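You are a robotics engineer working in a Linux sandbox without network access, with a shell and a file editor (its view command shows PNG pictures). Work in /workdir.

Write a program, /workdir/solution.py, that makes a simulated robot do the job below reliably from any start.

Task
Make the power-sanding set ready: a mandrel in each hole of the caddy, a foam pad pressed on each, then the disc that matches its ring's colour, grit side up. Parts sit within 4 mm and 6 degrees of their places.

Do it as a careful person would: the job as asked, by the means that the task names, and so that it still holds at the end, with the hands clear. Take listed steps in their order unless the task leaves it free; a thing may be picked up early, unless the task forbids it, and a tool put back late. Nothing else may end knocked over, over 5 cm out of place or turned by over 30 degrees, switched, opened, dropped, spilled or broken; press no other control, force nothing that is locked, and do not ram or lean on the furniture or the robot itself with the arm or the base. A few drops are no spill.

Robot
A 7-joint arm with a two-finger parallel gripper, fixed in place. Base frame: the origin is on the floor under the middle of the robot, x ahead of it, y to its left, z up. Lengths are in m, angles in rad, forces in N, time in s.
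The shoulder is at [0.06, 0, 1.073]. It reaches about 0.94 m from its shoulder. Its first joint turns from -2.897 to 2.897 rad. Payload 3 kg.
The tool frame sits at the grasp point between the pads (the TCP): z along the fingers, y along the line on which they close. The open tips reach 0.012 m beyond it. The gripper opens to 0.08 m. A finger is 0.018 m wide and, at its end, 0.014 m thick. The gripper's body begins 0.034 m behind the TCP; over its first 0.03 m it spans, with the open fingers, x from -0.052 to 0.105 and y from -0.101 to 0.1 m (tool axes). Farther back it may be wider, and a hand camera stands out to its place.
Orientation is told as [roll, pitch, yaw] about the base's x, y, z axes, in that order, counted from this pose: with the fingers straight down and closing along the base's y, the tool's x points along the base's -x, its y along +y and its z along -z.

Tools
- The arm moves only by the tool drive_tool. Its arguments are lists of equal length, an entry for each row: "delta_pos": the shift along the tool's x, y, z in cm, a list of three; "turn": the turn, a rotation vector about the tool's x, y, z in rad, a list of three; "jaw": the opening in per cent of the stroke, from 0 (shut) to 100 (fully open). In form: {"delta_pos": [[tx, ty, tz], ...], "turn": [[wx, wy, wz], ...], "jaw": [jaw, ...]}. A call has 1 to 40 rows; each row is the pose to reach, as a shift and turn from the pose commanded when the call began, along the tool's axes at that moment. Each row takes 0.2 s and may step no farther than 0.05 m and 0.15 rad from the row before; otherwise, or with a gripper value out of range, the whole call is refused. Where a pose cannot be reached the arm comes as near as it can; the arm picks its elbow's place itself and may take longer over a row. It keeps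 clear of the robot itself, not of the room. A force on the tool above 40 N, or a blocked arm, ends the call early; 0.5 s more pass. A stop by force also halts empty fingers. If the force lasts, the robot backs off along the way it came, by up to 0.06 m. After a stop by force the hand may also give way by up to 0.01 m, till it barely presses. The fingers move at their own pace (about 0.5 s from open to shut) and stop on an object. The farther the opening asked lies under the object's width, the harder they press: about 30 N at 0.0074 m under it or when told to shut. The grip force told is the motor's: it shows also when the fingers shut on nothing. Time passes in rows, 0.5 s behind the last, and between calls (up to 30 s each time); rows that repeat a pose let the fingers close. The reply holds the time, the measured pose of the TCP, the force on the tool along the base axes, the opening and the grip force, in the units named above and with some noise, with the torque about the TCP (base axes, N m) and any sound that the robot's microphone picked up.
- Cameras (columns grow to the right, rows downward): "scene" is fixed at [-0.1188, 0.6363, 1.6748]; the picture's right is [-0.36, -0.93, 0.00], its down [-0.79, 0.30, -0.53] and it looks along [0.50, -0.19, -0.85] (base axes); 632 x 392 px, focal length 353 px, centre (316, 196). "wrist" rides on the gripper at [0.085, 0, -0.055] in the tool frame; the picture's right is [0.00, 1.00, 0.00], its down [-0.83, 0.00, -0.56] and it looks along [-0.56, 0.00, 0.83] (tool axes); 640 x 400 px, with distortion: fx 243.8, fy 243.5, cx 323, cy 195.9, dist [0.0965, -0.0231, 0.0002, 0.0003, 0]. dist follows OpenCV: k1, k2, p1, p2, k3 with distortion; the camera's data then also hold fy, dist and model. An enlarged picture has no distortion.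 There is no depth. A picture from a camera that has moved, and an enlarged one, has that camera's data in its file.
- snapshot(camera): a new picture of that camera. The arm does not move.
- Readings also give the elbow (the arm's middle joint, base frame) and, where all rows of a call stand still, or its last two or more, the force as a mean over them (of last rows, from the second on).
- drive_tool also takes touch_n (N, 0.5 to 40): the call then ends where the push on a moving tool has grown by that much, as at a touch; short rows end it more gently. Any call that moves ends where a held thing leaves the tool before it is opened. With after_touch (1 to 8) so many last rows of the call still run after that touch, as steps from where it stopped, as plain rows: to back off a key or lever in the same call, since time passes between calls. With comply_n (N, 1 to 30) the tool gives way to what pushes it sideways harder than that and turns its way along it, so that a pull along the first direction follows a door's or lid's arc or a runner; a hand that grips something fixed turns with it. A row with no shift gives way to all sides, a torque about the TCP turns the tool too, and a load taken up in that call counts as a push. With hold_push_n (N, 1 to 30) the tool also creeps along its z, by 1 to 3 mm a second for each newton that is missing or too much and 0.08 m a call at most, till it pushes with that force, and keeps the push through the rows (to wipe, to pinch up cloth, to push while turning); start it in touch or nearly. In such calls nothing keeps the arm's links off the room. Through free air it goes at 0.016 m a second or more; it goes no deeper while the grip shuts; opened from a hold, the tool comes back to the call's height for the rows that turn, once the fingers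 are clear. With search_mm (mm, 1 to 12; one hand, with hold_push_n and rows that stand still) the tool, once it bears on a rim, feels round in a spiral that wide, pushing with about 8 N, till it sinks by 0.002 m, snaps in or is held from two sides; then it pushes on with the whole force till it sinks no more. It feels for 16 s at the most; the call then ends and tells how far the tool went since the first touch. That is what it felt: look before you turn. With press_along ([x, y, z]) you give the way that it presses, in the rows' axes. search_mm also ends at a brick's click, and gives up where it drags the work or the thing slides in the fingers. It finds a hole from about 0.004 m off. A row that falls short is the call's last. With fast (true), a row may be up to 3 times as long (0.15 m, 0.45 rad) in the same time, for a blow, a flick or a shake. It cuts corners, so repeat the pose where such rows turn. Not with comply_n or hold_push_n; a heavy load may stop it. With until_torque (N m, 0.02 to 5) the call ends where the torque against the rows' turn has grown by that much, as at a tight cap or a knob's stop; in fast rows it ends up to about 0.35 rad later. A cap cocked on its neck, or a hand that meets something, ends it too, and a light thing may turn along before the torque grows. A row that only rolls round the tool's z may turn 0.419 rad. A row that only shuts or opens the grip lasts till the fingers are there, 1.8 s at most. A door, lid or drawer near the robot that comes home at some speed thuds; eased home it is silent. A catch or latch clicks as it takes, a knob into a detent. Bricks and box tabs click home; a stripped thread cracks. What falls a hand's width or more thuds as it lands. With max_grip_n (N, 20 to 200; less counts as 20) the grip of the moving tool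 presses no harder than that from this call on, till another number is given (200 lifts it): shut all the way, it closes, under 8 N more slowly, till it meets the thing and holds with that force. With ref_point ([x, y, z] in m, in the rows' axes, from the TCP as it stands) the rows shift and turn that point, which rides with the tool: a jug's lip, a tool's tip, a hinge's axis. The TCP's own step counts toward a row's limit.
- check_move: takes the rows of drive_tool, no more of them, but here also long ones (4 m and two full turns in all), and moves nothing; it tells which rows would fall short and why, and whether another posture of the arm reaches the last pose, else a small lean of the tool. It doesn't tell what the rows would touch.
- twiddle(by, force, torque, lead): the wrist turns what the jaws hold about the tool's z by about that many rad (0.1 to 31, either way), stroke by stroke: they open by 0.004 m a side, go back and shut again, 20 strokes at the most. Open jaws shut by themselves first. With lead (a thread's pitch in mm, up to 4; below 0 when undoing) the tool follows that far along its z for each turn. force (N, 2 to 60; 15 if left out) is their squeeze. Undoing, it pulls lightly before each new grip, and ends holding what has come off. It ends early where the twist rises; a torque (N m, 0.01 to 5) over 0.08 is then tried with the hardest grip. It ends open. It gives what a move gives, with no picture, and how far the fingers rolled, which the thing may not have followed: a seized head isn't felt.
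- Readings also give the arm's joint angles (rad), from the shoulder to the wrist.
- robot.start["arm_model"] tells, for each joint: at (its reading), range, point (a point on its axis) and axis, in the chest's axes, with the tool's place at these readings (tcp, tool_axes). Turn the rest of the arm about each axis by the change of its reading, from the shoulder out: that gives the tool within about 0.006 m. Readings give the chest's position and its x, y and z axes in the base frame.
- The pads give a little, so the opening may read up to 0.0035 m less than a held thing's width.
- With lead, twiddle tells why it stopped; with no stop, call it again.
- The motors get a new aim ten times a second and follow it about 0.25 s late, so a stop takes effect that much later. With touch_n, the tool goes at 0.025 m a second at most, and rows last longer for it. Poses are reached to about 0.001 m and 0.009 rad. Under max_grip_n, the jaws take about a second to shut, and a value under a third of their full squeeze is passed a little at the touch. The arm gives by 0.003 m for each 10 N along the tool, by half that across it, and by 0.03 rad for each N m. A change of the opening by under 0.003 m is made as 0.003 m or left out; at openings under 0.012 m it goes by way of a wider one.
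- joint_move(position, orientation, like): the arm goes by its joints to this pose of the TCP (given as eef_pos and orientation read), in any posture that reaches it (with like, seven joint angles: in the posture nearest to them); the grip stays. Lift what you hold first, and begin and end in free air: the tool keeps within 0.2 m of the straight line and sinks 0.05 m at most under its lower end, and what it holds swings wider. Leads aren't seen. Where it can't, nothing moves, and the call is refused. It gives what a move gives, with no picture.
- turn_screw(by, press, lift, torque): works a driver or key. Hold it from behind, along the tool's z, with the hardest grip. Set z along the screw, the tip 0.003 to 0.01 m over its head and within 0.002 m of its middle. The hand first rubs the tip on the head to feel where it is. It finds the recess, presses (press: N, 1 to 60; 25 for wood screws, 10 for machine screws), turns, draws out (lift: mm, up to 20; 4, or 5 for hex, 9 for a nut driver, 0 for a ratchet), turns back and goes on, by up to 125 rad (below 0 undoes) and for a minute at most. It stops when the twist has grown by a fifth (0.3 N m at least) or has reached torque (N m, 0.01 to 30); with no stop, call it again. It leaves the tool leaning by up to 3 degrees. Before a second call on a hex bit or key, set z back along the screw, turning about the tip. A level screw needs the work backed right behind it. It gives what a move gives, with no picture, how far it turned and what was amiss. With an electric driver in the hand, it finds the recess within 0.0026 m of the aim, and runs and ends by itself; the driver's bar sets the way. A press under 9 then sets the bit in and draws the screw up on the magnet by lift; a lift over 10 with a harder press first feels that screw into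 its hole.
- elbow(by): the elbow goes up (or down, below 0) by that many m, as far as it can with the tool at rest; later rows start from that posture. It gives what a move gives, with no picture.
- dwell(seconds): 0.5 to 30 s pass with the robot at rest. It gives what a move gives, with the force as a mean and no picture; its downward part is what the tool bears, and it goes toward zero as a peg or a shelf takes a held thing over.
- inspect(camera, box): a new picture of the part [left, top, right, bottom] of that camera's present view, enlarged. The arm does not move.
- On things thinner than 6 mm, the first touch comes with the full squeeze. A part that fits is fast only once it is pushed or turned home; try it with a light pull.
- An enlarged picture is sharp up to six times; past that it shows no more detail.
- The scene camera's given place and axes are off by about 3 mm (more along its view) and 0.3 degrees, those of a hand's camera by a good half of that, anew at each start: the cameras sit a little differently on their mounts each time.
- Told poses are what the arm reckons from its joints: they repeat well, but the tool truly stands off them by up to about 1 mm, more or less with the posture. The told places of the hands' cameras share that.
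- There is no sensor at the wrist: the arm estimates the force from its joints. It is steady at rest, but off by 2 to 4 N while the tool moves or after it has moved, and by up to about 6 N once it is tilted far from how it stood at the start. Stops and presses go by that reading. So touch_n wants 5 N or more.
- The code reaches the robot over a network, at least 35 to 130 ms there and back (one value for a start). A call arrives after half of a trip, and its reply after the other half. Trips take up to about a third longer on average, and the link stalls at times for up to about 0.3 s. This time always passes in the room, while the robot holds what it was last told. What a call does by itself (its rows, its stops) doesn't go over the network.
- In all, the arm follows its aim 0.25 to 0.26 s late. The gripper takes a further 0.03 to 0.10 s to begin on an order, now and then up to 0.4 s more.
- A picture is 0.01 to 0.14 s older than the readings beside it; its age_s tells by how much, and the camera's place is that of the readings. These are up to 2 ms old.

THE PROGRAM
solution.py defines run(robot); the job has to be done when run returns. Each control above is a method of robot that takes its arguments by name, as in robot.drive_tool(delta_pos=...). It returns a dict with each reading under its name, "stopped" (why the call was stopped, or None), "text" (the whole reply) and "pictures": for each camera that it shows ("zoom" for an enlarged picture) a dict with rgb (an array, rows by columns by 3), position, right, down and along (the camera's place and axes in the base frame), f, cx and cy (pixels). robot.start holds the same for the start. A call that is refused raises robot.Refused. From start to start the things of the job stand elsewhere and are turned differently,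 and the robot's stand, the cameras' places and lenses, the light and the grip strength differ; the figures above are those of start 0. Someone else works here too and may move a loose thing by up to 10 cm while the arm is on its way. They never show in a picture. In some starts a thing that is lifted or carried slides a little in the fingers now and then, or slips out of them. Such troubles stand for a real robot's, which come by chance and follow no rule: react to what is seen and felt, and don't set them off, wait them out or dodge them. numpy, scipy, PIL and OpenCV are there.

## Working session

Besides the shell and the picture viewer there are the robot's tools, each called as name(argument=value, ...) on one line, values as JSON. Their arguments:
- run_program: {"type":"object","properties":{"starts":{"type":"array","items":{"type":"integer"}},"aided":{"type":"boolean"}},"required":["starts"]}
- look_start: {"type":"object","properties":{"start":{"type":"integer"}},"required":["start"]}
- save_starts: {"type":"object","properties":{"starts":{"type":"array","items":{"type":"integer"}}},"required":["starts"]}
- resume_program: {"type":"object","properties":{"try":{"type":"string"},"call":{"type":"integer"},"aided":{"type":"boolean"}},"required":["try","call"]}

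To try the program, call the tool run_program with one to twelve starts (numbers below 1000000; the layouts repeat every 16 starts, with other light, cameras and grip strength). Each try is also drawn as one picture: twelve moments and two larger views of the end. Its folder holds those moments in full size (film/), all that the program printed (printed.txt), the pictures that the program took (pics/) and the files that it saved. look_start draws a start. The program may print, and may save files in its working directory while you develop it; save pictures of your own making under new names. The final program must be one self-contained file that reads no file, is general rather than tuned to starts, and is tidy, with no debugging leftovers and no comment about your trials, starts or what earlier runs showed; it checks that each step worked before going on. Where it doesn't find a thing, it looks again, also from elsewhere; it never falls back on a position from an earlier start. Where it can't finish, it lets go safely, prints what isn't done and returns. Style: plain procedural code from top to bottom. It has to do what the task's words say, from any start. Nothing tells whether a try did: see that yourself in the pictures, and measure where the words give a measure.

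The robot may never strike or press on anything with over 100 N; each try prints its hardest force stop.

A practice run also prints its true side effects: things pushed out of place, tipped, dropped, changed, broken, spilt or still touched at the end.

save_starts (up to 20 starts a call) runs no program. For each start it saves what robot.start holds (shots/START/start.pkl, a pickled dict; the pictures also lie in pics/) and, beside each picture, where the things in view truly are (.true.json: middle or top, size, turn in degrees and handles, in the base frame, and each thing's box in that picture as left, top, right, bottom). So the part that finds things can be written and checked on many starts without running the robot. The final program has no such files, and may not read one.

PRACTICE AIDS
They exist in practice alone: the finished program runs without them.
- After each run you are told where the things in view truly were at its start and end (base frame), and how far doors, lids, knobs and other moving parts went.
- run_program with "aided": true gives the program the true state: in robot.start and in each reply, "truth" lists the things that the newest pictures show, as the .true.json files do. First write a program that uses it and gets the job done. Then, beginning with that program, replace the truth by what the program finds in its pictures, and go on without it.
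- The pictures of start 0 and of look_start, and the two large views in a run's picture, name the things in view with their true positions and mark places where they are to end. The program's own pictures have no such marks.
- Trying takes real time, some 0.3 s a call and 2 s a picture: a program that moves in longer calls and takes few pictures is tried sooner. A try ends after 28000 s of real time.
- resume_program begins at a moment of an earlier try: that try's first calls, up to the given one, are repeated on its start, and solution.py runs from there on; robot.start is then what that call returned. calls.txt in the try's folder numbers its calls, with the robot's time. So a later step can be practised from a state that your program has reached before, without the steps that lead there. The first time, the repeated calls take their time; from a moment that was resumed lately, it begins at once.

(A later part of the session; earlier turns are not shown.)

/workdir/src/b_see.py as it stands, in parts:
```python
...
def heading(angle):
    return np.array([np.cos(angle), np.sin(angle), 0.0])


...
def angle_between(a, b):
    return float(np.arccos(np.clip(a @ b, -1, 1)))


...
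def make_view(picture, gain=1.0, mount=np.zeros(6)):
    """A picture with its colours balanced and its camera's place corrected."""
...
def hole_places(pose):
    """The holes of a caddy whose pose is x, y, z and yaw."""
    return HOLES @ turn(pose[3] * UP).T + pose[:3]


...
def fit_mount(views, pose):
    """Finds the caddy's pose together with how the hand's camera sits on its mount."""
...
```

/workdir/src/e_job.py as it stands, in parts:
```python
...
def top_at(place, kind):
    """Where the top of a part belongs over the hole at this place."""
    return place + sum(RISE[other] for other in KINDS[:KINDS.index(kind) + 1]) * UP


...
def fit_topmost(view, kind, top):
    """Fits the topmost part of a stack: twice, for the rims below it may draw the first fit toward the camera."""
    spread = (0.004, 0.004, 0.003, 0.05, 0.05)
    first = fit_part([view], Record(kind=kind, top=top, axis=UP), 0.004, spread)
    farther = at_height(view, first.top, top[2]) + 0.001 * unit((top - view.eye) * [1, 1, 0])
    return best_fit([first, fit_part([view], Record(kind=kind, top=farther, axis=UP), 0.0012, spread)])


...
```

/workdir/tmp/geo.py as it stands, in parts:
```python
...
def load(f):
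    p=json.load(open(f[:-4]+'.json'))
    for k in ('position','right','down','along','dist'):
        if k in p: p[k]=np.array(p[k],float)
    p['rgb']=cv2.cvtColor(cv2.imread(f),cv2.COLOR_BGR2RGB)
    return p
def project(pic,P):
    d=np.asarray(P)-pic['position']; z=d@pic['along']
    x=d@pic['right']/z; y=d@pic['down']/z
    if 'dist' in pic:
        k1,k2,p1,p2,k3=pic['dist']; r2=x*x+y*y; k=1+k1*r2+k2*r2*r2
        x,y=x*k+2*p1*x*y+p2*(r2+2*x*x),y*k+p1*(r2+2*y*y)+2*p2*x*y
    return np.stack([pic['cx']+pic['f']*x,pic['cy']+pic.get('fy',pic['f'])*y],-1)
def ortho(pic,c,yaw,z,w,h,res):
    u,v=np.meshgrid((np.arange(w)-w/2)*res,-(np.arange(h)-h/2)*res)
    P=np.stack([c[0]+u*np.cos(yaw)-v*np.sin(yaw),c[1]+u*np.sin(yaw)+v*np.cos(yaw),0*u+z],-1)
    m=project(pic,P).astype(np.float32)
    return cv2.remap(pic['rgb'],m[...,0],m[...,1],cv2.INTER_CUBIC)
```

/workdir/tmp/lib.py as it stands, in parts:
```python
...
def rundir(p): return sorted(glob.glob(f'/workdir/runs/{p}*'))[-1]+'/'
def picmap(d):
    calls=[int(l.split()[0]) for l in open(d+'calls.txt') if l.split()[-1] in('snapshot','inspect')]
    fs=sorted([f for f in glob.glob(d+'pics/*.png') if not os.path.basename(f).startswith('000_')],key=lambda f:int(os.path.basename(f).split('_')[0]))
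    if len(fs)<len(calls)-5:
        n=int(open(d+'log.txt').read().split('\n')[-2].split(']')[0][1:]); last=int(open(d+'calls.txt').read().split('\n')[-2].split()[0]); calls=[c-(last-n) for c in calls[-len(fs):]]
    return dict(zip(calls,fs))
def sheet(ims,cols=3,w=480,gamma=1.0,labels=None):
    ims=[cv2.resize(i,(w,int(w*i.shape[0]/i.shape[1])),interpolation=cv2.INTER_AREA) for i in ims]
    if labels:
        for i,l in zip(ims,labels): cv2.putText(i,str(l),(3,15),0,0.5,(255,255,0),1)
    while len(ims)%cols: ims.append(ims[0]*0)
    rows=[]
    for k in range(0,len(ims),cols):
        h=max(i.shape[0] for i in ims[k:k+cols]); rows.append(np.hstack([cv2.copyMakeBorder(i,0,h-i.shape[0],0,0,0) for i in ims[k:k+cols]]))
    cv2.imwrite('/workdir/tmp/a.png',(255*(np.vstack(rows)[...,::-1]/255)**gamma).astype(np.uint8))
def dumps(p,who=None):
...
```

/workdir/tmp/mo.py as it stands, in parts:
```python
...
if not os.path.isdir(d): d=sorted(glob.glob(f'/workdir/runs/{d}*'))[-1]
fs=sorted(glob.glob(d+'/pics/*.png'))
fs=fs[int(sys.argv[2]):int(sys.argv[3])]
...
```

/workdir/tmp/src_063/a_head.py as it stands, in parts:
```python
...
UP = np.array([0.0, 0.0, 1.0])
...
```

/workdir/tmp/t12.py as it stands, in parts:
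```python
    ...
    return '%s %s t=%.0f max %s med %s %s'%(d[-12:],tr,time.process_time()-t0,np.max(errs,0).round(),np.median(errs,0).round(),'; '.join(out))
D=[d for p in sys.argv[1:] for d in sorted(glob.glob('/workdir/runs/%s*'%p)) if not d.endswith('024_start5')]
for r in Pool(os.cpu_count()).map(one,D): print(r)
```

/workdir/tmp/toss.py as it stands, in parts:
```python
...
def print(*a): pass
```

run_program(starts=[3000,3001,3002,3003,3004,3005,3006,3007,3008,3009], aided=false)

```text
start 3000: the program ran to its end; ended at 886 s after 781 calls; force stops 0; side effects: none; picture: runs/066_start3000/film.png
truly, at the start (base frame, m): mandrel caddy middle [0.546, 0.291, 0.758], turned -126.0 degrees; sanding mandrel middle [0.272, 0.401, 0.772], turned 2.0 degrees; foam pad middle [0.553, 0.075, 0.755], turned 133.0 degrees; abrasive disc middle [0.82, 0.184, 0.76], turned -45.0 degrees; sanding mandrel middle [0.124, 0.474, 0.763], turned -140.0 degrees; foam pad middle [0.63, 0.017, 0.755], turned -92.0 degrees; abrasive disc middle [0.709, 0.189, 0.76], turned -45.0 degrees; sanding mandrel middle [0.225, 0.551, 0.763], turned 73.0 degrees; foam pad middle [0.732, -0.088, 0.753], turned -48.0 degrees; abrasive disc middle [0.878, 0.126, 0.76], turned -45.0 degrees; sanding mandrel middle [0.367, 0.347, 0.757], turned -150.0 degrees; foam pad middle [0.655, 0.135, 0.755], turned -45.0 degrees; abrasive disc middle [0.824, 0.072, 0.76], turned -45.0 degrees; sanding mandrel middle [0.348, 0.664, 0.763], turned 136.0 degrees; foam pad middle [0.713, 0.077, 0.755], turned -45.0 degrees; abrasive disc middle [0.767, 0.131, 0.76], turned -45.0 degrees
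truly, at the end (base frame, m): mandrel caddy middle [0.546, 0.291, 0.758], turned -126.0 degrees; sanding mandrel middle [0.637, 0.324, 0.776], turned -30.0 degrees; abrasive disc middle [0.637, 0.324, 0.814], turned -30.0 degrees; sanding mandrel middle [0.516, 0.313, 0.776], turned 131.0 degrees; foam pad middle [0.544, 0.195, 0.805], turned -70.0 degrees; abrasive disc middle [0.59, 0.26, 0.814], turned -53.0 degrees; sanding mandrel middle [0.59, 0.26, 0.776], turned 27.0 degrees; foam pad middle [0.637, 0.325, 0.805], turned 16.0 degrees; abrasive disc middle [0.543, 0.194, 0.814], turned -121.0 degrees; sanding mandrel middle [0.563, 0.378, 0.776], turned -177.0 degrees; foam pad middle [0.563, 0.379, 0.805], turned -23.0 degrees; abrasive disc middle [0.563, 0.379, 0.814], turned -15.0 degrees; sanding mandrel middle [0.543, 0.195, 0.776], turned -62.0 degrees; foam pad middle [0.516, 0.314, 0.805], turned -8.0 degrees; abrasive disc middle [0.515, 0.313, 0.814], turned -23.0 degrees; sanding mandrel middle [0.468, 0.249, 0.776], turned -117.0 degrees

start 3001: the program ran to its end; ended at 886 s after 783 calls; force stops 0; side effects: none; picture: runs/066_start3001/film.png
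truly, at the start (base frame, m): mandrel caddy middle [0.49, 0.395, 0.758], turned -44.0 degrees; sanding mandrel middle [0.182, 0.598, 0.772], turned -33.0 degrees; foam pad middle [0.562, 0.194, 0.755], turned 172.0 degrees; abrasive disc middle [0.791, 0.284, 0.76], turned -45.0 degrees; sanding mandrel middle [0.262, 0.42, 0.763], turned 9.0 degrees; foam pad middle [0.634, 0.138, 0.755], turned 20.0 degrees; abrasive disc middle [0.679, 0.288, 0.76], turned -45.0 degrees; sanding mandrel middle [0.229, 0.681, 0.757], turned -118.0 degrees; foam pad middle [0.693, 0.014, 0.755], turned 177.0 degrees; abrasive disc middle [0.849, 0.226, 0.76], turned -45.0 degrees; sanding mandrel middle [0.385, 0.54, 0.772], turned 41.0 degrees; foam pad middle [0.625, 0.235, 0.755], turned -45.0 degrees; abrasive disc middle [0.795, 0.173, 0.76], turned -45.0 degrees; sanding mandrel middle [0.305, 0.762, 0.763], turned -88.0 degrees; foam pad middle [0.75, 0.071, 0.755], turned -37.0 degrees; abrasive disc middle [0.737, 0.231, 0.76], turned -45.0 degrees
truly, at the end (base frame, m): mandrel caddy middle [0.49, 0.394, 0.758], turned -44.0 degrees; sanding mandrel middle [0.464, 0.367, 0.776], turned -69.0 degrees; foam pad middle [0.528, 0.434, 0.805], turned -157.0 degrees; abrasive disc middle [0.469, 0.488, 0.814], turned -30.0 degrees; sanding mandrel middle [0.406, 0.422, 0.776], turned -6.0 degrees; foam pad middle [0.523, 0.312, 0.805], turned 42.0 degrees; abrasive disc middle [0.527, 0.434, 0.814], turned -30.0 degrees; sanding mandrel middle [0.585, 0.378, 0.776], turned -125.0 degrees; foam pad middle [0.463, 0.367, 0.805], turned -115.0 degrees; abrasive disc middle [0.582, 0.379, 0.814], turned -34.0 degrees; sanding mandrel middle [0.528, 0.433, 0.776], turned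 28.0 degrees; foam pad middle [0.469, 0.489, 0.805], turned -38.0 degrees; abrasive disc middle [0.406, 0.423, 0.813], turned 45.0 degrees; sanding mandrel middle [0.47, 0.489, 0.776], turned -131.0 degrees; foam pad middle [0.406, 0.423, 0.805], turned -67.0 degrees; abrasive disc middle [0.464, 0.367, 0.813], turned -8.0 degrees

start 3002: the program ran to its end; ended at 819 s after 742 calls; force stops 0; side effects: none; picture: runs/066_start3002/film.png
truly, at the start (base frame, m): mandrel caddy middle [0.341, 0.383, 0.758], turned -57.0 degrees; sanding mandrel middle [0.053, 0.642, 0.763], turned 161.0 degrees; foam pad middle [0.389, 0.171, 0.755], turned -132.0 degrees; abrasive disc middle [0.649, 0.285, 0.76], turned -45.0 degrees; sanding mandrel middle [0.082, 0.448, 0.763], turned 134.0 degrees; foam pad middle [0.472, 0.111, 0.755], turned 9.0 degrees; abrasive disc middle [0.537, 0.289, 0.76], turned -45.0 degrees; sanding mandrel middle [0.229, 0.713, 0.772], turned 85.0 degrees; foam pad middle [0.495, 0.228, 0.755], turned -139.0 degrees; abrasive disc middle [0.707, 0.227, 0.76], turned -45.0 degrees; sanding mandrel middle [0.026, 0.515, 0.763], turned -2.0 degrees; foam pad middle [0.568, -0.022, 0.746], turned -90.0 degrees; abrasive disc middle [0.653, 0.173, 0.76], turned -45.0 degrees; sanding mandrel middle [0.166, 0.77, 0.763], turned -106.0 degrees; foam pad middle [0.573, 0.147, 0.755], turned 33.0 degrees; abrasive disc middle [0.595, 0.231, 0.76], turned -45.0 degrees
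truly, at the end (base frame, m): mandrel caddy middle [0.341, 0.383, 0.758], turned -57.0 degrees; sanding mandrel middle [0.31, 0.362, 0.776], turned 122.0 degrees; foam pad middle [0.431, 0.346, 0.805], turned -117.0 degrees; abrasive disc middle [0.342, 0.481, 0.814], turned -15.0 degrees; sanding mandrel middle [0.43, 0.346, 0.776], turned 83.0 degrees; foam pad middle [0.266, 0.43, 0.805], turned 56.0 degrees; abrasive disc middle [0.387, 0.412, 0.814], turned 30.0 degrees; sanding mandrel middle [0.342, 0.48, 0.776], turned 70.0 degrees; foam pad middle [0.386, 0.412, 0.805], turned -116.0 degrees; abrasive disc middle [0.431, 0.346, 0.814], turned -7.0 degrees; sanding mandrel middle [0.266, 0.429, 0.776], turned -54.0 degrees; foam pad middle [0.342, 0.481, 0.805], turned -29.0 degrees; abrasive disc middle [0.265, 0.43, 0.814], turned 30.0 degrees; sanding mandrel middle [0.354, 0.295, 0.776], turned -136.0 degrees; foam pad middle [0.311, 0.362, 0.805], turned 83.0 degrees; abrasive disc middle [0.311, 0.362, 0.814], turned -30.0 degrees

start 3003: the program ran to its end; ended at 811 s after 741 calls; force stops 0; side effects: none; picture: runs/066_start3003/film.png
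truly, at the start (base frame, m): mandrel caddy middle [0.355, 0.405, 0.758], turned -54.0 degrees; sanding mandrel middle [0.034, 0.626, 0.763], turned 42.0 degrees; foam pad middle [0.437, 0.184, 0.755], turned -47.0 degrees; abrasive disc middle [0.659, 0.281, 0.76], turned -47.0 degrees; sanding mandrel middle [0.109, 0.486, 0.772], turned 26.0 degrees; foam pad middle [0.488, 0.037, 0.752], turned -49.0 degrees; abrasive disc middle [0.548, 0.288, 0.76], turned -47.0 degrees; sanding mandrel middle [0.085, 0.72, 0.763], turned 148.0 degrees; foam pad middle [0.488, 0.246, 0.755], turned 14.0 degrees; abrasive disc middle [0.716, 0.221, 0.76], turned -47.0 degrees; sanding mandrel middle [0.203, 0.568, 0.772], turned -45.0 degrees; foam pad middle [0.361, 0.169, 0.752], turned -143.0 degrees; abrasive disc middle [0.66, 0.169, 0.76], turned -47.0 degrees; sanding mandrel middle [0.199, 0.692, 0.772], turned -45.0 degrees; foam pad middle [0.549, 0.177, 0.755], turned -47.0 degrees; abrasive disc middle [0.604, 0.229, 0.76], turned -47.0 degrees
truly, at the end (base frame, m): mandrel caddy middle [0.355, 0.405, 0.758], turned -54.0 degrees; sanding mandrel middle [0.324, 0.384, 0.776], turned -31.0 degrees; foam pad middle [0.277, 0.449, 0.805], turned -24.0 degrees; abrasive disc middle [0.352, 0.504, 0.814], turned -9.0 degrees; sanding mandrel middle [0.445, 0.372, 0.776], turned -14.0 degrees; foam pad middle [0.352, 0.503, 0.805], turned -2.0 degrees; abrasive disc middle [0.398, 0.437, 0.813], turned -24.0 degrees; sanding mandrel middle [0.371, 0.318, 0.776], turned 111.0 degrees; foam pad middle [0.444, 0.372, 0.805], turned 30.0 degrees; abrasive disc middle [0.445, 0.373, 0.813], turned -25.0 degrees; sanding mandrel middle [0.352, 0.502, 0.776], turned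 -59.0 degrees; foam pad middle [0.398, 0.438, 0.805], turned -105.0 degrees; abrasive disc middle [0.276, 0.449, 0.814], turned 21.0 degrees; sanding mandrel middle [0.278, 0.449, 0.776], turned -37.0 degrees; foam pad middle [0.323, 0.384, 0.805], turned -36.0 degrees; abrasive disc middle [0.323, 0.385, 0.814], turned -17.0 degrees

start 3004: the program ran to its end; ended at 829 s after 750 calls; force stops 0; side effects: none; picture: runs/066_start3004/film.png
truly, at the start (base frame, m): mandrel caddy middle [0.39, 0.399, 0.758], turned -47.0 degrees; sanding mandrel middle [0.201, 0.603, 0.772], turned -172.0 degrees; foam pad middle [0.466, 0.199, 0.755], turned 165.0 degrees; abrasive disc middle [0.708, 0.298, 0.76], turned -44.0 degrees; sanding mandrel middle [0.159, 0.451, 0.763], turned 178.0 degrees; foam pad middle [0.558, 0.12, 0.755], turned -108.0 degrees; abrasive disc middle [0.596, 0.3, 0.76], turned -44.0 degrees; sanding mandrel middle [0.122, 0.704, 0.763], turned 36.0 degrees; foam pad middle [0.615, 0.04, 0.755], turned 129.0 degrees; abrasive disc middle [0.767, 0.241, 0.76], turned -44.0 degrees; sanding mandrel middle [0.285, 0.576, 0.772], turned -44.0 degrees; foam pad middle [0.525, 0.269, 0.755], turned -57.0 degrees; abrasive disc middle [0.715, 0.187, 0.76], turned -44.0 degrees; sanding mandrel middle [0.195, 0.775, 0.763], turned -124.0 degrees; foam pad middle [0.603, 0.189, 0.755], turned -44.0 degrees; abrasive disc middle [0.655, 0.243, 0.76], turned -44.0 degrees
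truly, at the end (base frame, m): mandrel caddy middle [0.391, 0.399, 0.758], turned -47.0 degrees; sanding mandrel middle [0.309, 0.433, 0.776], turned 172.0 degrees; foam pad middle [0.43, 0.437, 0.805], turned -176.0 degrees; abrasive disc middle [0.374, 0.496, 0.814], turned -8.0 degrees; sanding mandrel middle [0.485, 0.378, 0.776], turned 141.0 degrees; foam pad middle [0.307, 0.432, 0.805], turned -109.0 degrees; abrasive disc middle [0.43, 0.437, 0.814], turned -21.0 degrees; sanding mandrel middle [0.363, 0.374, 0.776], turned 66.0 degrees; foam pad middle [0.417, 0.316, 0.805], turned 147.0 degrees; abrasive disc middle [0.485, 0.378, 0.814], turned -7.0 degrees; sanding mandrel middle [0.431, 0.436, 0.776], turned -71.0 degrees; foam pad middle [0.375, 0.495, 0.805], turned -43.0 degrees; abrasive disc middle [0.308, 0.433, 0.814], turned 24.0 degrees; sanding mandrel middle [0.417, 0.315, 0.776], turned 177.0 degrees; foam pad middle [0.483, 0.378, 0.805], turned -55.0 degrees; abrasive disc middle [0.362, 0.375, 0.814], turned -14.0 degrees

start 3005: the program ran to its end; ended at 838 s after 752 calls; force stops 0; side effects: none; picture: runs/066_start3005/film.png
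truly, at the start (base frame, m): mandrel caddy middle [0.452, 0.45, 0.758], turned 39.0 degrees; sanding mandrel middle [0.256, 0.827, 0.763], turned 115.0 degrees; foam pad middle [0.511, 0.19, 0.755], turned 144.0 degrees; abrasive disc middle [0.755, 0.32, 0.76], turned -45.0 degrees; sanding mandrel middle [0.198, 0.469, 0.763], turned 151.0 degrees; foam pad middle [0.616, 0.129, 0.755], turned -109.0 degrees; abrasive disc middle [0.643, 0.324, 0.76], turned -45.0 degrees; sanding mandrel middle [0.151, 0.731, 0.763], turned -158.0 degrees; foam pad middle [0.658, 0.055, 0.755], turned -149.0 degrees; abrasive disc middle [0.813, 0.262, 0.76], turned -45.0 degrees; sanding mandrel middle [0.284, 0.497, 0.763], turned 144.0 degrees; foam pad middle [0.544, 0.28, 0.755], turned 24.0 degrees; abrasive disc middle [0.759, 0.208, 0.76], turned -45.0 degrees; sanding mandrel middle [0.095, 0.66, 0.763], turned 74.0 degrees; foam pad middle [0.697, 0.165, 0.755], turned 108.0 degrees; abrasive disc middle [0.701, 0.266, 0.76], turned -45.0 degrees
truly, at the end (base frame, m): mandrel caddy middle [0.452, 0.45, 0.758], turned 39.0 degrees; sanding mandrel middle [0.48, 0.543, 0.776], turned 47.0 degrees; foam pad middle [0.418, 0.493, 0.805], turned 175.0 degrees; abrasive disc middle [0.355, 0.441, 0.813], turned -22.0 degrees; sanding mandrel middle [0.418, 0.492, 0.776], turned 77.0 degrees; foam pad middle [0.476, 0.421, 0.805], turned -117.0 degrees; abrasive disc middle [0.418, 0.492, 0.814], turned -21.0 degrees; sanding mandrel middle [0.476, 0.421, 0.776], turned 173.0 degrees; foam pad middle [0.415, 0.371, 0.805], turned -82.0 degrees; abrasive disc middle [0.48, 0.543, 0.814], turned -15.0 degrees; sanding mandrel middle [0.538, 0.471, 0.776], turned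 121.0 degrees; foam pad middle [0.538, 0.47, 0.805], turned 46.0 degrees; abrasive disc middle [0.414, 0.371, 0.814], turned -8.0 degrees; sanding mandrel middle [0.356, 0.442, 0.776], turned 37.0 degrees; foam pad middle [0.356, 0.442, 0.805], turned 147.0 degrees; abrasive disc middle [0.477, 0.421, 0.814], turned -38.0 degrees

start 3006: the program ran to its end; ended at 1109 s after 874 calls; force stops 0; side effects: none; picture: runs/066_start3006/film.png
truly, at the start (base frame, m): mandrel caddy middle [0.676, 0.028, 0.758], turned -88.0 degrees; sanding mandrel middle [0.589, 0.447, 0.763], turned 105.0 degrees; foam pad middle [0.515, -0.137, 0.752], turned -41.0 degrees; abrasive disc middle [0.81, -0.258, 0.76], turned -90.0 degrees; sanding mandrel middle [0.622, 0.211, 0.772], turned -4.0 degrees; foam pad middle [0.539, -0.415, 0.746], turned 106.0 degrees; abrasive disc middle [0.734, -0.176, 0.76], turned -90.0 degrees; sanding mandrel middle [0.702, 0.345, 0.772], turned -90.0 degrees; foam pad middle [0.582, -0.34, 0.755], turned -90.0 degrees; abrasive disc middle [0.81, -0.34, 0.76], turned -90.0 degrees; sanding mandrel middle [0.533, 0.238, 0.763], turned -126.0 degrees; foam pad middle [0.658, -0.176, 0.755], turned -90.0 degrees; abrasive disc middle [0.734, -0.34, 0.76], turned -90.0 degrees; sanding mandrel middle [0.697, 0.442, 0.763], turned -127.0 degrees; foam pad middle [0.721, -0.416, 0.746], turned -76.0 degrees; abrasive disc middle [0.734, -0.258, 0.76], turned -90.0 degrees
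truly, at the end (base frame, m): mandrel caddy middle [0.676, 0.028, 0.758], turned -88.0 degrees; sanding mandrel middle [0.638, 0.027, 0.776], turned 6.0 degrees; foam pad middle [0.731, 0.031, 0.805], turned 27.0 degrees; abrasive disc middle [0.727, 0.111, 0.814], turned -90.0 degrees; sanding mandrel middle [0.734, -0.05, 0.776], turned -26.0 degrees; foam pad middle [0.638, 0.027, 0.805], turned 152.0 degrees; abrasive disc middle [0.73, 0.031, 0.814], turned -82.0 degrees; sanding mandrel middle [0.642, -0.053, 0.776], turned -135.0 degrees; foam pad middle [0.636, 0.107, 0.805], turned -38.0 degrees; abrasive disc middle [0.733, -0.05, 0.814], turned -90.0 degrees; sanding mandrel middle [0.727, 0.11, 0.776], turned -140.0 degrees; foam pad middle [0.734, -0.05, 0.805], turned -76.0 degrees; abrasive disc middle [0.635, 0.108, 0.814], turned -68.0 degrees; sanding mandrel middle [0.635, 0.107, 0.776], turned -164.0 degrees; foam pad middle [0.64, -0.053, 0.805], turned -46.0 degrees; abrasive disc middle [0.637, 0.027, 0.814], turned -75.0 degrees

start 3007: the program ran to its end; ended at 906 s after 784 calls; force stops 0; side effects: none; picture: runs/066_start3007/film.png
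truly, at the start (base frame, m): mandrel caddy middle [0.625, -0.059, 0.758], turned -177.0 degrees; sanding mandrel middle [0.541, 0.36, 0.763], turned -111.0 degrees; foam pad middle [0.471, -0.251, 0.753], turned -47.0 degrees; abrasive disc middle [0.76, -0.358, 0.76], turned -90.0 degrees; sanding mandrel middle [0.48, 0.197, 0.763], turned 95.0 degrees; foam pad middle [0.532, -0.358, 0.755], turned -90.0 degrees; abrasive disc middle [0.684, -0.276, 0.76], turned -90.0 degrees; sanding mandrel middle [0.66, 0.227, 0.772], turned -93.0 degrees; foam pad middle [0.465, -0.483, 0.752], turned 111.0 degrees; abrasive disc middle [0.76, -0.44, 0.76], turned -90.0 degrees; sanding mandrel middle [0.611, 0.098, 0.772], turned 102.0 degrees; foam pad middle [0.608, -0.276, 0.755], turned -90.0 degrees; abrasive disc middle [0.684, -0.44, 0.76], turned -90.0 degrees; sanding mandrel middle [0.719, 0.341, 0.763], turned -173.0 degrees; foam pad middle [0.608, -0.358, 0.755], turned -90.0 degrees; abrasive disc middle [0.684, -0.358, 0.76], turned -90.0 degrees
truly, at the end (base frame, m): mandrel caddy middle [0.625, -0.06, 0.758], turned -177.0 degrees; foam pad middle [0.703, -0.017, 0.805], turned 3.0 degrees; abrasive disc middle [0.708, -0.11, 0.813], turned -90.0 degrees; sanding mandrel middle [0.703, -0.017, 0.776], turned 50.0 degrees; foam pad middle [0.623, -0.021, 0.805], turned -40.0 degrees; abrasive disc middle [0.627, -0.113, 0.814], turned -90.0 degrees; sanding mandrel middle [0.628, -0.113, 0.776], turned -135.0 degrees; foam pad middle [0.544, -0.025, 0.805], turned 143.0 degrees; abrasive disc middle [0.548, -0.116, 0.813], turned 180.0 degrees; sanding mandrel middle [0.707, -0.11, 0.776], turned 88.0 degrees; foam pad middle [0.707, -0.11, 0.805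], turned -75.0 degrees; abrasive disc middle [0.703, -0.018, 0.814], turned -68.0 degrees; sanding mandrel middle [0.623, -0.021, 0.776], turned 152.0 degrees; abrasive disc middle [0.623, -0.02, 0.814], turned -91.0 degrees; sanding mandrel middle [0.543, -0.025, 0.776], turned -165.0 degrees; foam pad middle [0.548, -0.116, 0.805], turned -105.0 degrees

start 3008: the program ran to its end; ended at 897 s after 767 calls; force stops 0; side effects: none; picture: runs/066_start3008/film.png
truly, at the start (base frame, m): mandrel caddy middle [0.469, 0.531, 0.758], turned -45.0 degrees; sanding mandrel middle [0.177, 0.798, 0.763], turned 35.0 degrees; foam pad middle [0.464, 0.302, 0.751], turned -124.0 degrees; abrasive disc middle [0.755, 0.391, 0.76], turned -45.0 degrees; sanding mandrel middle [0.307, 0.62, 0.772], turned -126.0 degrees; foam pad middle [0.594, 0.229, 0.755], turned -45.0 degrees; abrasive disc middle [0.643, 0.395, 0.76], turned -45.0 degrees; sanding mandrel middle [0.1, 0.711, 0.763], turned -108.0 degrees; foam pad middle [0.652, 0.171, 0.755], turned -45.0 degrees; abrasive disc middle [0.813, 0.333, 0.76], turned -45.0 degrees; sanding mandrel middle [0.258, 0.49, 0.763], turned -148.0 degrees; foam pad middle [0.534, 0.266, 0.755], turned 130.0 degrees; abrasive disc middle [0.759, 0.279, 0.76], turned -45.0 degrees; sanding mandrel middle [0.269, 0.784, 0.772], turned -50.0 degrees; foam pad middle [0.648, 0.283, 0.755], turned -45.0 degrees; abrasive disc middle [0.701, 0.337, 0.76], turned -45.0 degrees
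truly, at the end (base frame, m): mandrel caddy middle [0.469, 0.531, 0.758], turned -45.0 degrees; sanding mandrel middle [0.564, 0.513, 0.776], turned -48.0 degrees; foam pad middle [0.507, 0.569, 0.805], turned -95.0 degrees; abrasive disc middle [0.45, 0.626, 0.814], turned -45.0 degrees; sanding mandrel middle [0.45, 0.626, 0.776], turned -134.0 degrees; foam pad middle [0.442, 0.505, 0.805], turned -30.0 degrees; abrasive disc middle [0.507, 0.569, 0.814], turned -29.0 degrees; sanding mandrel middle [0.442, 0.504, 0.776], turned -146.0 degrees; foam pad middle [0.499, 0.447, 0.805], turned -10.0 degrees; abrasive disc middle [0.565, 0.513, 0.814], turned -37.0 degrees; sanding mandrel middle [0.385, 0.56, 0.776], turned -156.0 degrees; foam pad middle [0.565, 0.513, 0.805], turned 155.0 degrees; abrasive disc middle [0.386, 0.561, 0.814], turned -23.0 degrees; sanding mandrel middle [0.507, 0.569, 0.776], turned -93.0 degrees; foam pad middle [0.386, 0.561, 0.805], turned -27.0 degrees; abrasive disc middle [0.442, 0.505, 0.814], turned -37.0 degrees

start 3009: the program ran to its end; ended at 900 s after 776 calls; force stops 0; side effects: none; picture: runs/066_start3009/film.png
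truly, at the start (base frame, m): mandrel caddy middle [0.43, 0.32, 0.758], turned -45.0 degrees; sanding mandrel middle [0.285, 0.557, 0.772], turned -155.0 degrees; foam pad middle [0.549, 0.171, 0.755], turned 5.0 degrees; abrasive disc middle [0.72, 0.214, 0.76], turned -45.0 degrees; sanding mandrel middle [0.182, 0.418, 0.772], turned -165.0 degrees; foam pad middle [0.52, 0.019, 0.755], turned -169.0 degrees; abrasive disc middle [0.608, 0.218, 0.76], turned -45.0 degrees; foam pad middle [0.624, -0.1, 0.746], turned -41.0 degrees; abrasive disc middle [0.778, 0.156, 0.76], turned -45.0 degrees; sanding mandrel middle [0.326, 0.484, 0.772], turned -59.0 degrees; foam pad middle [0.419, 0.13, 0.746], turned -59.0 degrees; abrasive disc middle [0.724, 0.102, 0.76], turned -45.0 degrees; foam pad middle [0.612, 0.106, 0.755], turned -45.0 degrees; abrasive disc middle [0.666, 0.16, 0.76], turned -45.0 degrees; sanding mandrel middle [0.339, 0.654, 0.763], turned 158.0 degrees; foam pad middle [0.711, 0.009, 0.752], turned -135.0 degrees
truly, at the end (base frame, m): mandrel caddy middle [0.43, 0.32, 0.758], turned -45.0 degrees; sanding mandrel middle [0.468, 0.358, 0.776], turned 153.0 degrees; foam pad middle [0.469, 0.359, 0.805], turned 28.0 degrees; abrasive disc middle [0.411, 0.415, 0.814], turned 13.0 degrees; sanding mandrel middle [0.412, 0.415, 0.776], turned 174.0 degrees; foam pad middle [0.403, 0.294, 0.805], turned -111.0 degrees; abrasive disc middle [0.468, 0.36, 0.814], turned -30.0 degrees; sanding mandrel middle [0.403, 0.293, 0.776], turned -137.0 degrees; foam pad middle [0.525, 0.302, 0.805], turned 3.0 degrees; abrasive disc middle [0.525, 0.303, 0.814], turned -8.0 degrees; sanding mandrel middle [0.525, 0.302, 0.776], turned -91.0 degrees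; foam pad middle [0.46, 0.237, 0.805], turned 11.0 degrees; abrasive disc middle [0.347, 0.351, 0.814], turned -52.0 degrees; sanding mandrel middle [0.347, 0.35, 0.776], turned 178.0 degrees; foam pad middle [0.346, 0.351, 0.805], turned -35.0 degrees; abrasive disc middle [0.403, 0.294, 0.814], turned -22.0 degrees
```

```bash
cd /workdir; ls runs/066_start3000/film; ls runs/066_start3000/pics | tail -8; cat runs/066_start300*/printed.txt | head; python3 -c "
from PIL import Image; import glob
for f in sorted(glob.glob('/workdir/runs/066_start3000/film/*'))[-4:]: print(f, Image.open(f).size)"; cat tmp/geo.py | head -30
```

```text
00_0s.png
01_34s.png
02_69s.png
03_106s.png
04_151s.png
05_216s.png
06_273s.png
07_385s.png
08_531s.png
09_691s.png
10_767s.png
11_886s.png
822_zoom.json
822_zoom.png
825_zoom.json
825_zoom.png
828_zoom.json
828_zoom.png
831_zoom.json
831_zoom.png
/workdir/runs/066_start3000/film/08_531s.png (640, 400)
/workdir/runs/066_start3000/film/09_691s.png (640, 400)
/workdir/runs/066_start3000/film/10_767s.png (640, 400)
/workdir/runs/066_start3000/film/11_886s.png (640, 400)
import numpy as np, cv2, json, glob
def load(f):
    p=json.load(open(f[:-4]+'.json'))
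    for k in ('position','right','down','along','dist'):
        if k in p: p[k]=np.array(p[k],float)
    p['rgb']=cv2.cvtColor(cv2.imread(f),cv2.COLOR_BGR2RGB)
    return p
def project(pic,P):
    d=np.asarray(P)-pic['position']; z=d@pic['along']
    x=d@pic['right']/z; y=d@pic['down']/z
    if 'dist' in pic:
        k1,k2,p1,p2,k3=pic['dist']; r2=x*x+y*y; k=1+k1*r2+k2*r2*r2
        x,y=x*k+2*p1*x*y+p2*(r2+2*x*x),y*k+p1*(r2+2*y*y)+2*p2*x*y
    return np.stack([pic['cx']+pic['f']*x,pic['cy']+pic.get('fy',pic['f'])*y],-1)
def ortho(pic,c,yaw,z,w,h,res):
    u,v=np.meshgrid((np.arange(w)-w/2)*res,-(np.arange(h)-h/2)*res)
    P=np.stack([c[0]+u*np.cos(yaw)-v*np.sin(yaw),c[1]+u*np.sin(yaw)+v*np.cos(yaw),0*u+z],-1)
    m=project(pic,P).astype(np.float32)
    return cv2.remap(pic['rgb'],m[...,0],m[...,1],cv2.INTER_CUBIC)
```

```bash
cd /workdir/tmp && cat > ver.py <<'EOF'
# ver.py RUN : rings at the start and stacks at the end, laid level about the true holes; white circle = 4 mm tolerance
from lib import *
import geo
CAD={8:(.546,.291,-126),9:(.49,.3945,-44),10:(.341,.383,-57),11:(.355,.405,-54),12:(.3905,.399,-47),13:(.4515,.45,39),14:(.676,.028,-88),15:(.625,-.0595,-177),
     0:(.469,.531,-45),1:(.43,.32,-45),2:(.514,.403,45),3:(.417,.497,46),4:(.479,.303,140),5:(.394,.28,-148.5),6:(.304,.454,-127),7:(.389,.352,-46)}
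rows=[]
for d in sorted(glob.glob('/workdir/runs/%s*'%sys.argv[1])):
    n=int(d.split('start')[1]); x,y,a=CAD[n%16]; a=np.radians(a)
    H=hole_places(np.array([*(np.array([x,y,.776])+.008*heading(a+np.pi/2)),a]))
    fs=sorted(glob.glob(d+'/pics/*.png'),key=lambda f:int(os.path.basename(f).split('_')[0]))
    early=[load(f) for f in fs[2:14] if 'wrist' in f]; late=[load(f) for f in fs if 'zoom' in f][-9:]
    row=[]
    for h in H:
        p=min(early,key=lambda p:np.linalg.norm(geo.project(p,h)-[p['cx'],p['cy']-40]))
        row.append(geo.ortho(p,h,0,.776,60,130,.0012))
        top=np.array([*h[:2],.816])
        p=min(late[::-1],key=lambda p:round(np.linalg.norm(geo.project(p,top)-np.array(p['rgb'].shape[1::-1])/2)/40))
        im=geo.ortho(p,top,0,.816,130,130,.0005); cv2.circle(im,(65,65),60,(255,255,255),1,cv2.LINE_AA); row.append(im)
    row=np.hstack(row); cv2.putText(row,str(n),(2,14),0,.5,(255,255,0),1); rows.append(row)
cv2.imwrite('/workdir/tmp/a.png',np.vstack(rows)[...,::-1])
EOF
python3 ver.py 066
```

```text
(no output)
```

View /workdir/tmp/a.png

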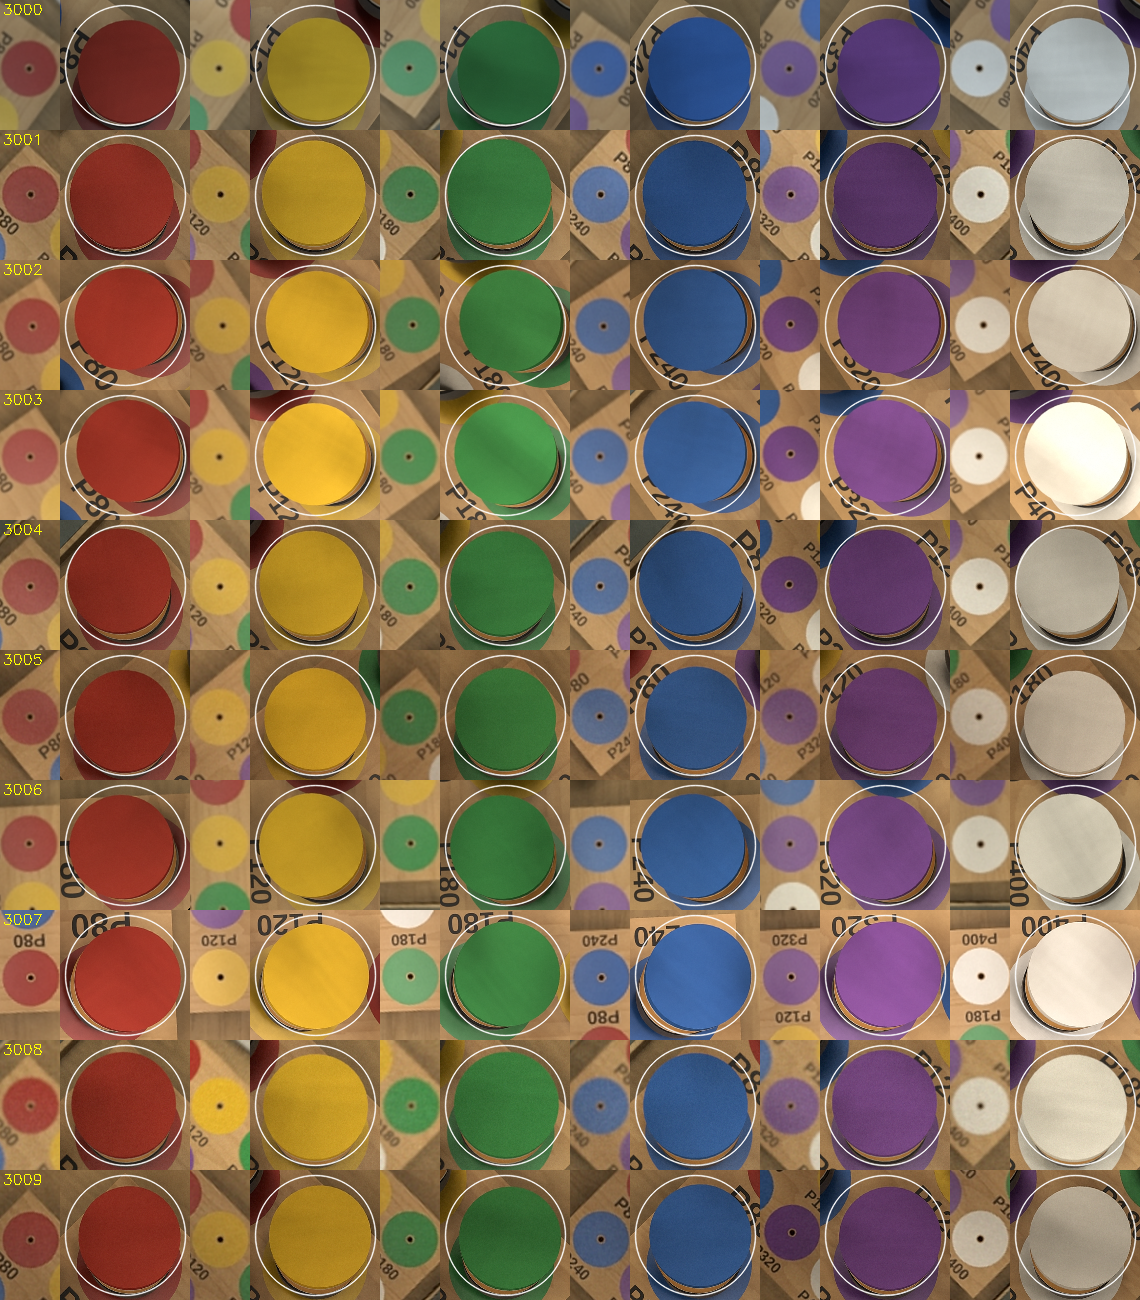

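```bash
cd /workdir && head -5 runs/066_start3006/calls.txt; cat > tmp/t71.py <<'EOF'
import glob,re,numpy as np
np.set_printoptions(precision=2,suppress=True,linewidth=170)
R={}
for f in sorted(glob.glob('/workdir/runs/06[2-5]*/log.txt')):
    for l in open(f):
        m=re.search(r'BIAS (\w+) (\S+) (\S+) (\S+) aim (\S+) (\S+) (\S+) lean (\S+)',l)
        if m: R.setdefault(m[1],{}).setdefault(f,[]).append([float(m[i]) for i in range(2,9)])
for k,D in R.items():
    A=np.vstack([np.array(v) for v in D.values()]); A=A[np.abs(A[:,:2]).max(1)<5]
    M=np.array([np.median(v,0) for v in D.values()]); res=np.vstack([np.array(v)-np.median(v,0) for v in D.values()]); res=res[np.abs(res[:,:2]).max(1)<5]
    print(k,len(A),'mean',A.mean(0)[:5],'sd',A.std(0)[:5],'\n  per-start sd',M.std(0)[:5],'resid sd',res.std(0)[:5], 'total',np.percentile(np.hypot(A[:,0]+A[:,3],A[:,1]+A[:,4]),[50,90,99,100]))
P=np.array([[*np.median(R['pad'][f],0)[:2],*np.median(R['disc'][f],0)[:2]] for f in R['disc'] if f in R['pad']])
print(np.corrcoef(P.T))
A=np.vstack([np.array(v) for v in R['disc'].values()])
for lo,hi in((-50,-5),(-5,5),(5,50)):
    s=(A[:,6]>lo)&(A[:,6]<=hi); print(lo,hi,s.sum(),A[s].mean(0)[:2] if s.any() else '',A[s].std(0)[:2] if s.any() else '')
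print(np.histogram(A[:,0],np.arange(-3,2.1,.5)))
EOF
python3 tmp/t71.py
```

```text
1 0.1 s snapshot
2 1.9 s drive_tool
3 2.0 s check_move
4 4.8 s drive_tool
5 4.9 s snapshot
mandrel 214 mean [-0.31  0.01 -0.49  0.15 -0.06] sd [0.3  0.35 0.21 0.31 0.29] 
  per-start sd [0.14 0.22 0.11 0.17 0.18] resid sd [0.28 0.33 0.19 0.27 0.23] total [0.47 0.89 1.63 2.17]
pad 214 mean [-0.27 -0.12  0.36  0.05 -0.04] sd [0.58 0.48 0.27 0.36 0.45] 
  per-start sd [0.35 0.29 0.19 0.2  0.32] resid sd [0.51 0.4  0.21 0.32 0.35] total [0.81 1.54 2.01 2.44]
disc 212 mean [-0.52 -0.05 -0.23 -0.08 -0.29] sd [0.67 0.63 0.27 0.53 0.62] 
  per-start sd [0.29 0.34 0.13 0.34 0.39] resid sd [0.61 0.54 0.26 0.44 0.45] total [1.24 2.11 3.23 3.67]
[[1.   0.37 0.54 0.34]
 [0.37 1.   0.24 0.63]
 [0.54 0.24 1.   0.29]
 [0.34 0.63 0.29 1.  ]]
-50 -5 10 [-0.41  0.44] [0.61 0.57]
-5 5 176 [-0.56 -0.1 ] [0.69 0.64]
5 50 26 [-0.32  0.12] [0.48 0.47]
(array([ 0,  3,  7, 38, 70, 51, 29,  9,  4,  0]), array([-3. , -2.5, -2. , -1.5, -1. , -0.5,  0. ,  0.5,  1. ,  1.5,  2. ]))
```

```bash
cd /workdir/tmp && cat > ver2.py <<'EOF'
# ver2.py RUN : offsets of the discs from their holes, measured in the last pictures; and the pattern of calls
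from lib import *
exec(open('ver.py').read().split('rows=[]')[0].split('import geo')[1])
for d in sorted(glob.glob('/workdir/runs/%s*'%sys.argv[1])):
    n=int(d.split('start')[1]); x,y,a=CAD[n%16]; a=np.radians(a)
    pose=np.array([*(np.array([x,y,.776])+.008*heading(a+np.pi/2)),a])
    fs=sorted(glob.glob(d+'/pics/*.png'),key=lambda f:int(os.path.basename(f).split('_')[0]))
    early=[load(f) for f in fs[2:16] if 'wrist' in f]
    early=[make_view(p) for p in early if p['position'][2]<1.08][:5]
    pose,mount,share=fit_mount(early,pose)
    late=[make_view(load(f),1.0,mount) for f in [f for f in fs if 'zoom' in f][-8:]]
    out=[]
    for h in hole_places(pose):
        top=top_at(h,'disc')
        v=min(late[::-1],key=lambda v:round(np.linalg.norm(project(v,top)-np.array(v.clear.shape[::-1])/2)/40))
        f=fit_topmost(v,'disc',top); out.append('%.1f/%.0f'%(1e3*np.linalg.norm(f.top-top),np.degrees(angle_between(f.axis,UP))))
    C=[l.split()[-1] for l in open(d+'/calls.txt')]
    print(n,'share %.2f'%share,' '.join(out),{k:C.count(k) for k in('snapshot','inspect','joint_move')}, (1e3*(pose[:2]-.008*heading(pose[3]+np.pi/2)[:2])).round(1), round(np.degrees(pose[3]),1))
EOF
python3 ver2.py 066
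```

```text
3000 share 1.00 1.1/1 1.0/1 1.2/1 1.1/0 0.5/0 0.2/0 {'snapshot': 54, 'inspect': 187, 'joint_move': 1} [545.2 291.2] -125.9
3001 share 1.00 1.6/1 1.1/1 2.9/0 0.6/0 0.7/0 1.6/0 {'snapshot': 57, 'inspect': 190, 'joint_move': 0} [490.  395.4] -44.0
3002 share 1.00 2.0/1 0.6/1 1.2/1 2.2/1 1.4/1 1.3/0 {'snapshot': 50, 'inspect': 180, 'joint_move': 0} [341.7 382.8] -56.6
3003 share 1.00 2.4/1 1.2/2 1.7/1 1.5/1 2.1/1 1.2/0 {'snapshot': 50, 'inspect': 181, 'joint_move': 0} [354.1 405.1] -54.1
3004 share 1.00 2.6/1 1.4/1 1.2/1 1.6/0 1.8/1 2.7/0 {'snapshot': 53, 'inspect': 183, 'joint_move': 0} [389.  399.7] -47.0
3005 share 1.00 0.7/1 1.0/1 1.3/0 1.6/1 1.3/1 1.1/0 {'snapshot': 50, 'inspect': 183, 'joint_move': 0} [451.5 450.1] 39.0
3006 share 1.00 1.1/1 1.3/2 0.7/1 2.8/0 1.4/1 1.8/0 {'snapshot': 78, 'inspect': 193, 'joint_move': 1} [676.1  28.2] -87.3
3007 share 1.00 1.0/1 0.4/1 1.5/0 0.4/0 1.2/0 1.4/0 {'snapshot': 55, 'inspect': 189, 'joint_move': 0} [625.2 -60.9] -177.5
3008 share 1.00 1.6/1 0.8/1 1.5/1 1.3/0 2.1/0 0.7/0 {'snapshot': 55, 'inspect': 182, 'joint_move': 0} [468.7 531.2] -44.8
3009 share 1.00 1.3/1 2.2/1 1.7/0 2.1/0 1.1/0 1.6/0 {'snapshot': 54, 'inspect': 187, 'joint_move': 0} [430.1 319.8] -45.1
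```

View /workdir/runs/066_start3006/film.png

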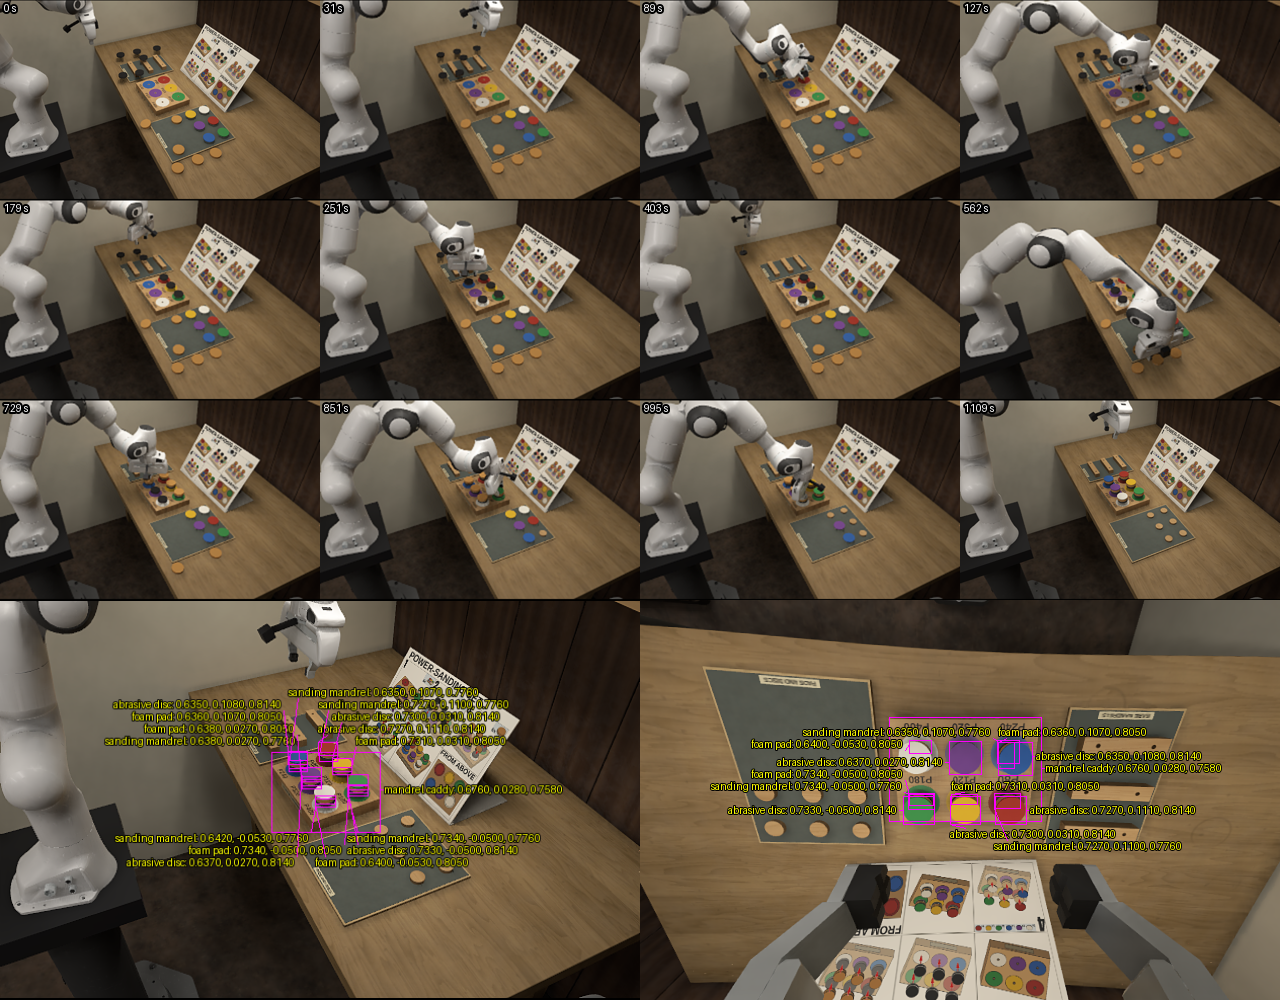

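```bash
cd /workdir/tmp && cat > seq.py <<'EOF'
# seq.py RUN : the pattern of pictures; a number is the count of enlarged pictures after a wide one
from lib import *
for d in sorted(glob.glob('/workdir/runs/%s*'%sys.argv[1])):
    M=picmap(d+'/'); G=[]
    for c,f in M.items():
        if 'zoom' in f: G[-1][1]+=1
        else: G.append([c,0])
    s=''.join(('%d'%z if z<10 else '(%d)'%z) if z else '.' for c,z in G)
    odd=[(c,z) for (c,z),(_,p) in zip(G[1:],G) if c>60 and (z not in(4,5) and not(z==0 and p==0))]
    print(d[-4:],s,odd[:-1])
EOF
python3 seq.py 066
```

```text
3000 ..............545454547...545455555555555555555555555(11) [(178, 7), (205, 0)]
3001 ..............545454545454(10)555555555555411...22555555555(11) [(248, 10), (527, 1), (531, 1), (536, 0), (545, 2), (551, 2)]
3002 ..............54545454545455555555555555555555555(11) []
3003 ..............54545454545455655555555555555555555(11) [(288, 6)]
3004 ..............54545454545455555555555555541255542555(11) [(549, 1), (553, 2), (636, 2)]
3005 ..............74545454545455555555555555556555555(11) [(568, 6)]
3006 ..............54545454543...1.....11........1...5...5455555555555555555555556(11) [(210, 3), (219, 0), (228, 1), (234, 0), (250, 1), (254, 1), (259, 0), (286, 1), (292, 0), (328, 0), (812, 6)]
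3007 ..............544545...5454545455555555555555555555555(11) [(142, 0)]
3008 ..............5454545454.....5455555555555555656555555(11) [(215, 0), (542, 6), (586, 6)]
3009 ..............5454545454545555555555555555556...65555(11) [(600, 6), (623, 0), (633, 6)]
```

```bash
cd /workdir/tmp && cat > inc.py <<'EOF'
# inc.py RUN_start:from:to ... : a row of up to 12 pictures for each
from lib import *
rows=[]
for a in sys.argv[1:]:
    r,lo,hi=a.split(':'); M=picmap(rundir(r)); ns=[k for k in M if int(lo)<=k<=int(hi)][:12]
    ims=[cv2.resize((255*(load(M[n])['rgb']/255)**.7).astype(np.uint8),(160,110),interpolation=cv2.INTER_AREA) for n in ns]
    for i,n in zip(ims,ns): cv2.putText(i,'%s %d'%(r[-4:],n),(2,11),0,.4,(255,255,0),1)
    ims+=[ims[0]*0]*(12-len(ims)); rows.append(np.hstack(ims))
cv2.imwrite('/workdir/tmp/a.png',np.vstack(rows)[...,::-1])
EOF
python3 inc.py 066_start3000:178:215 066_start3001:248:290 066_start3003:288:330 066_start3005:40:90 066_start3006:210:260 066_start3006:284:360 066_start3007:105:160 066_start3008:205:260 066_start3009:585:640
```

```text
(no output)
```

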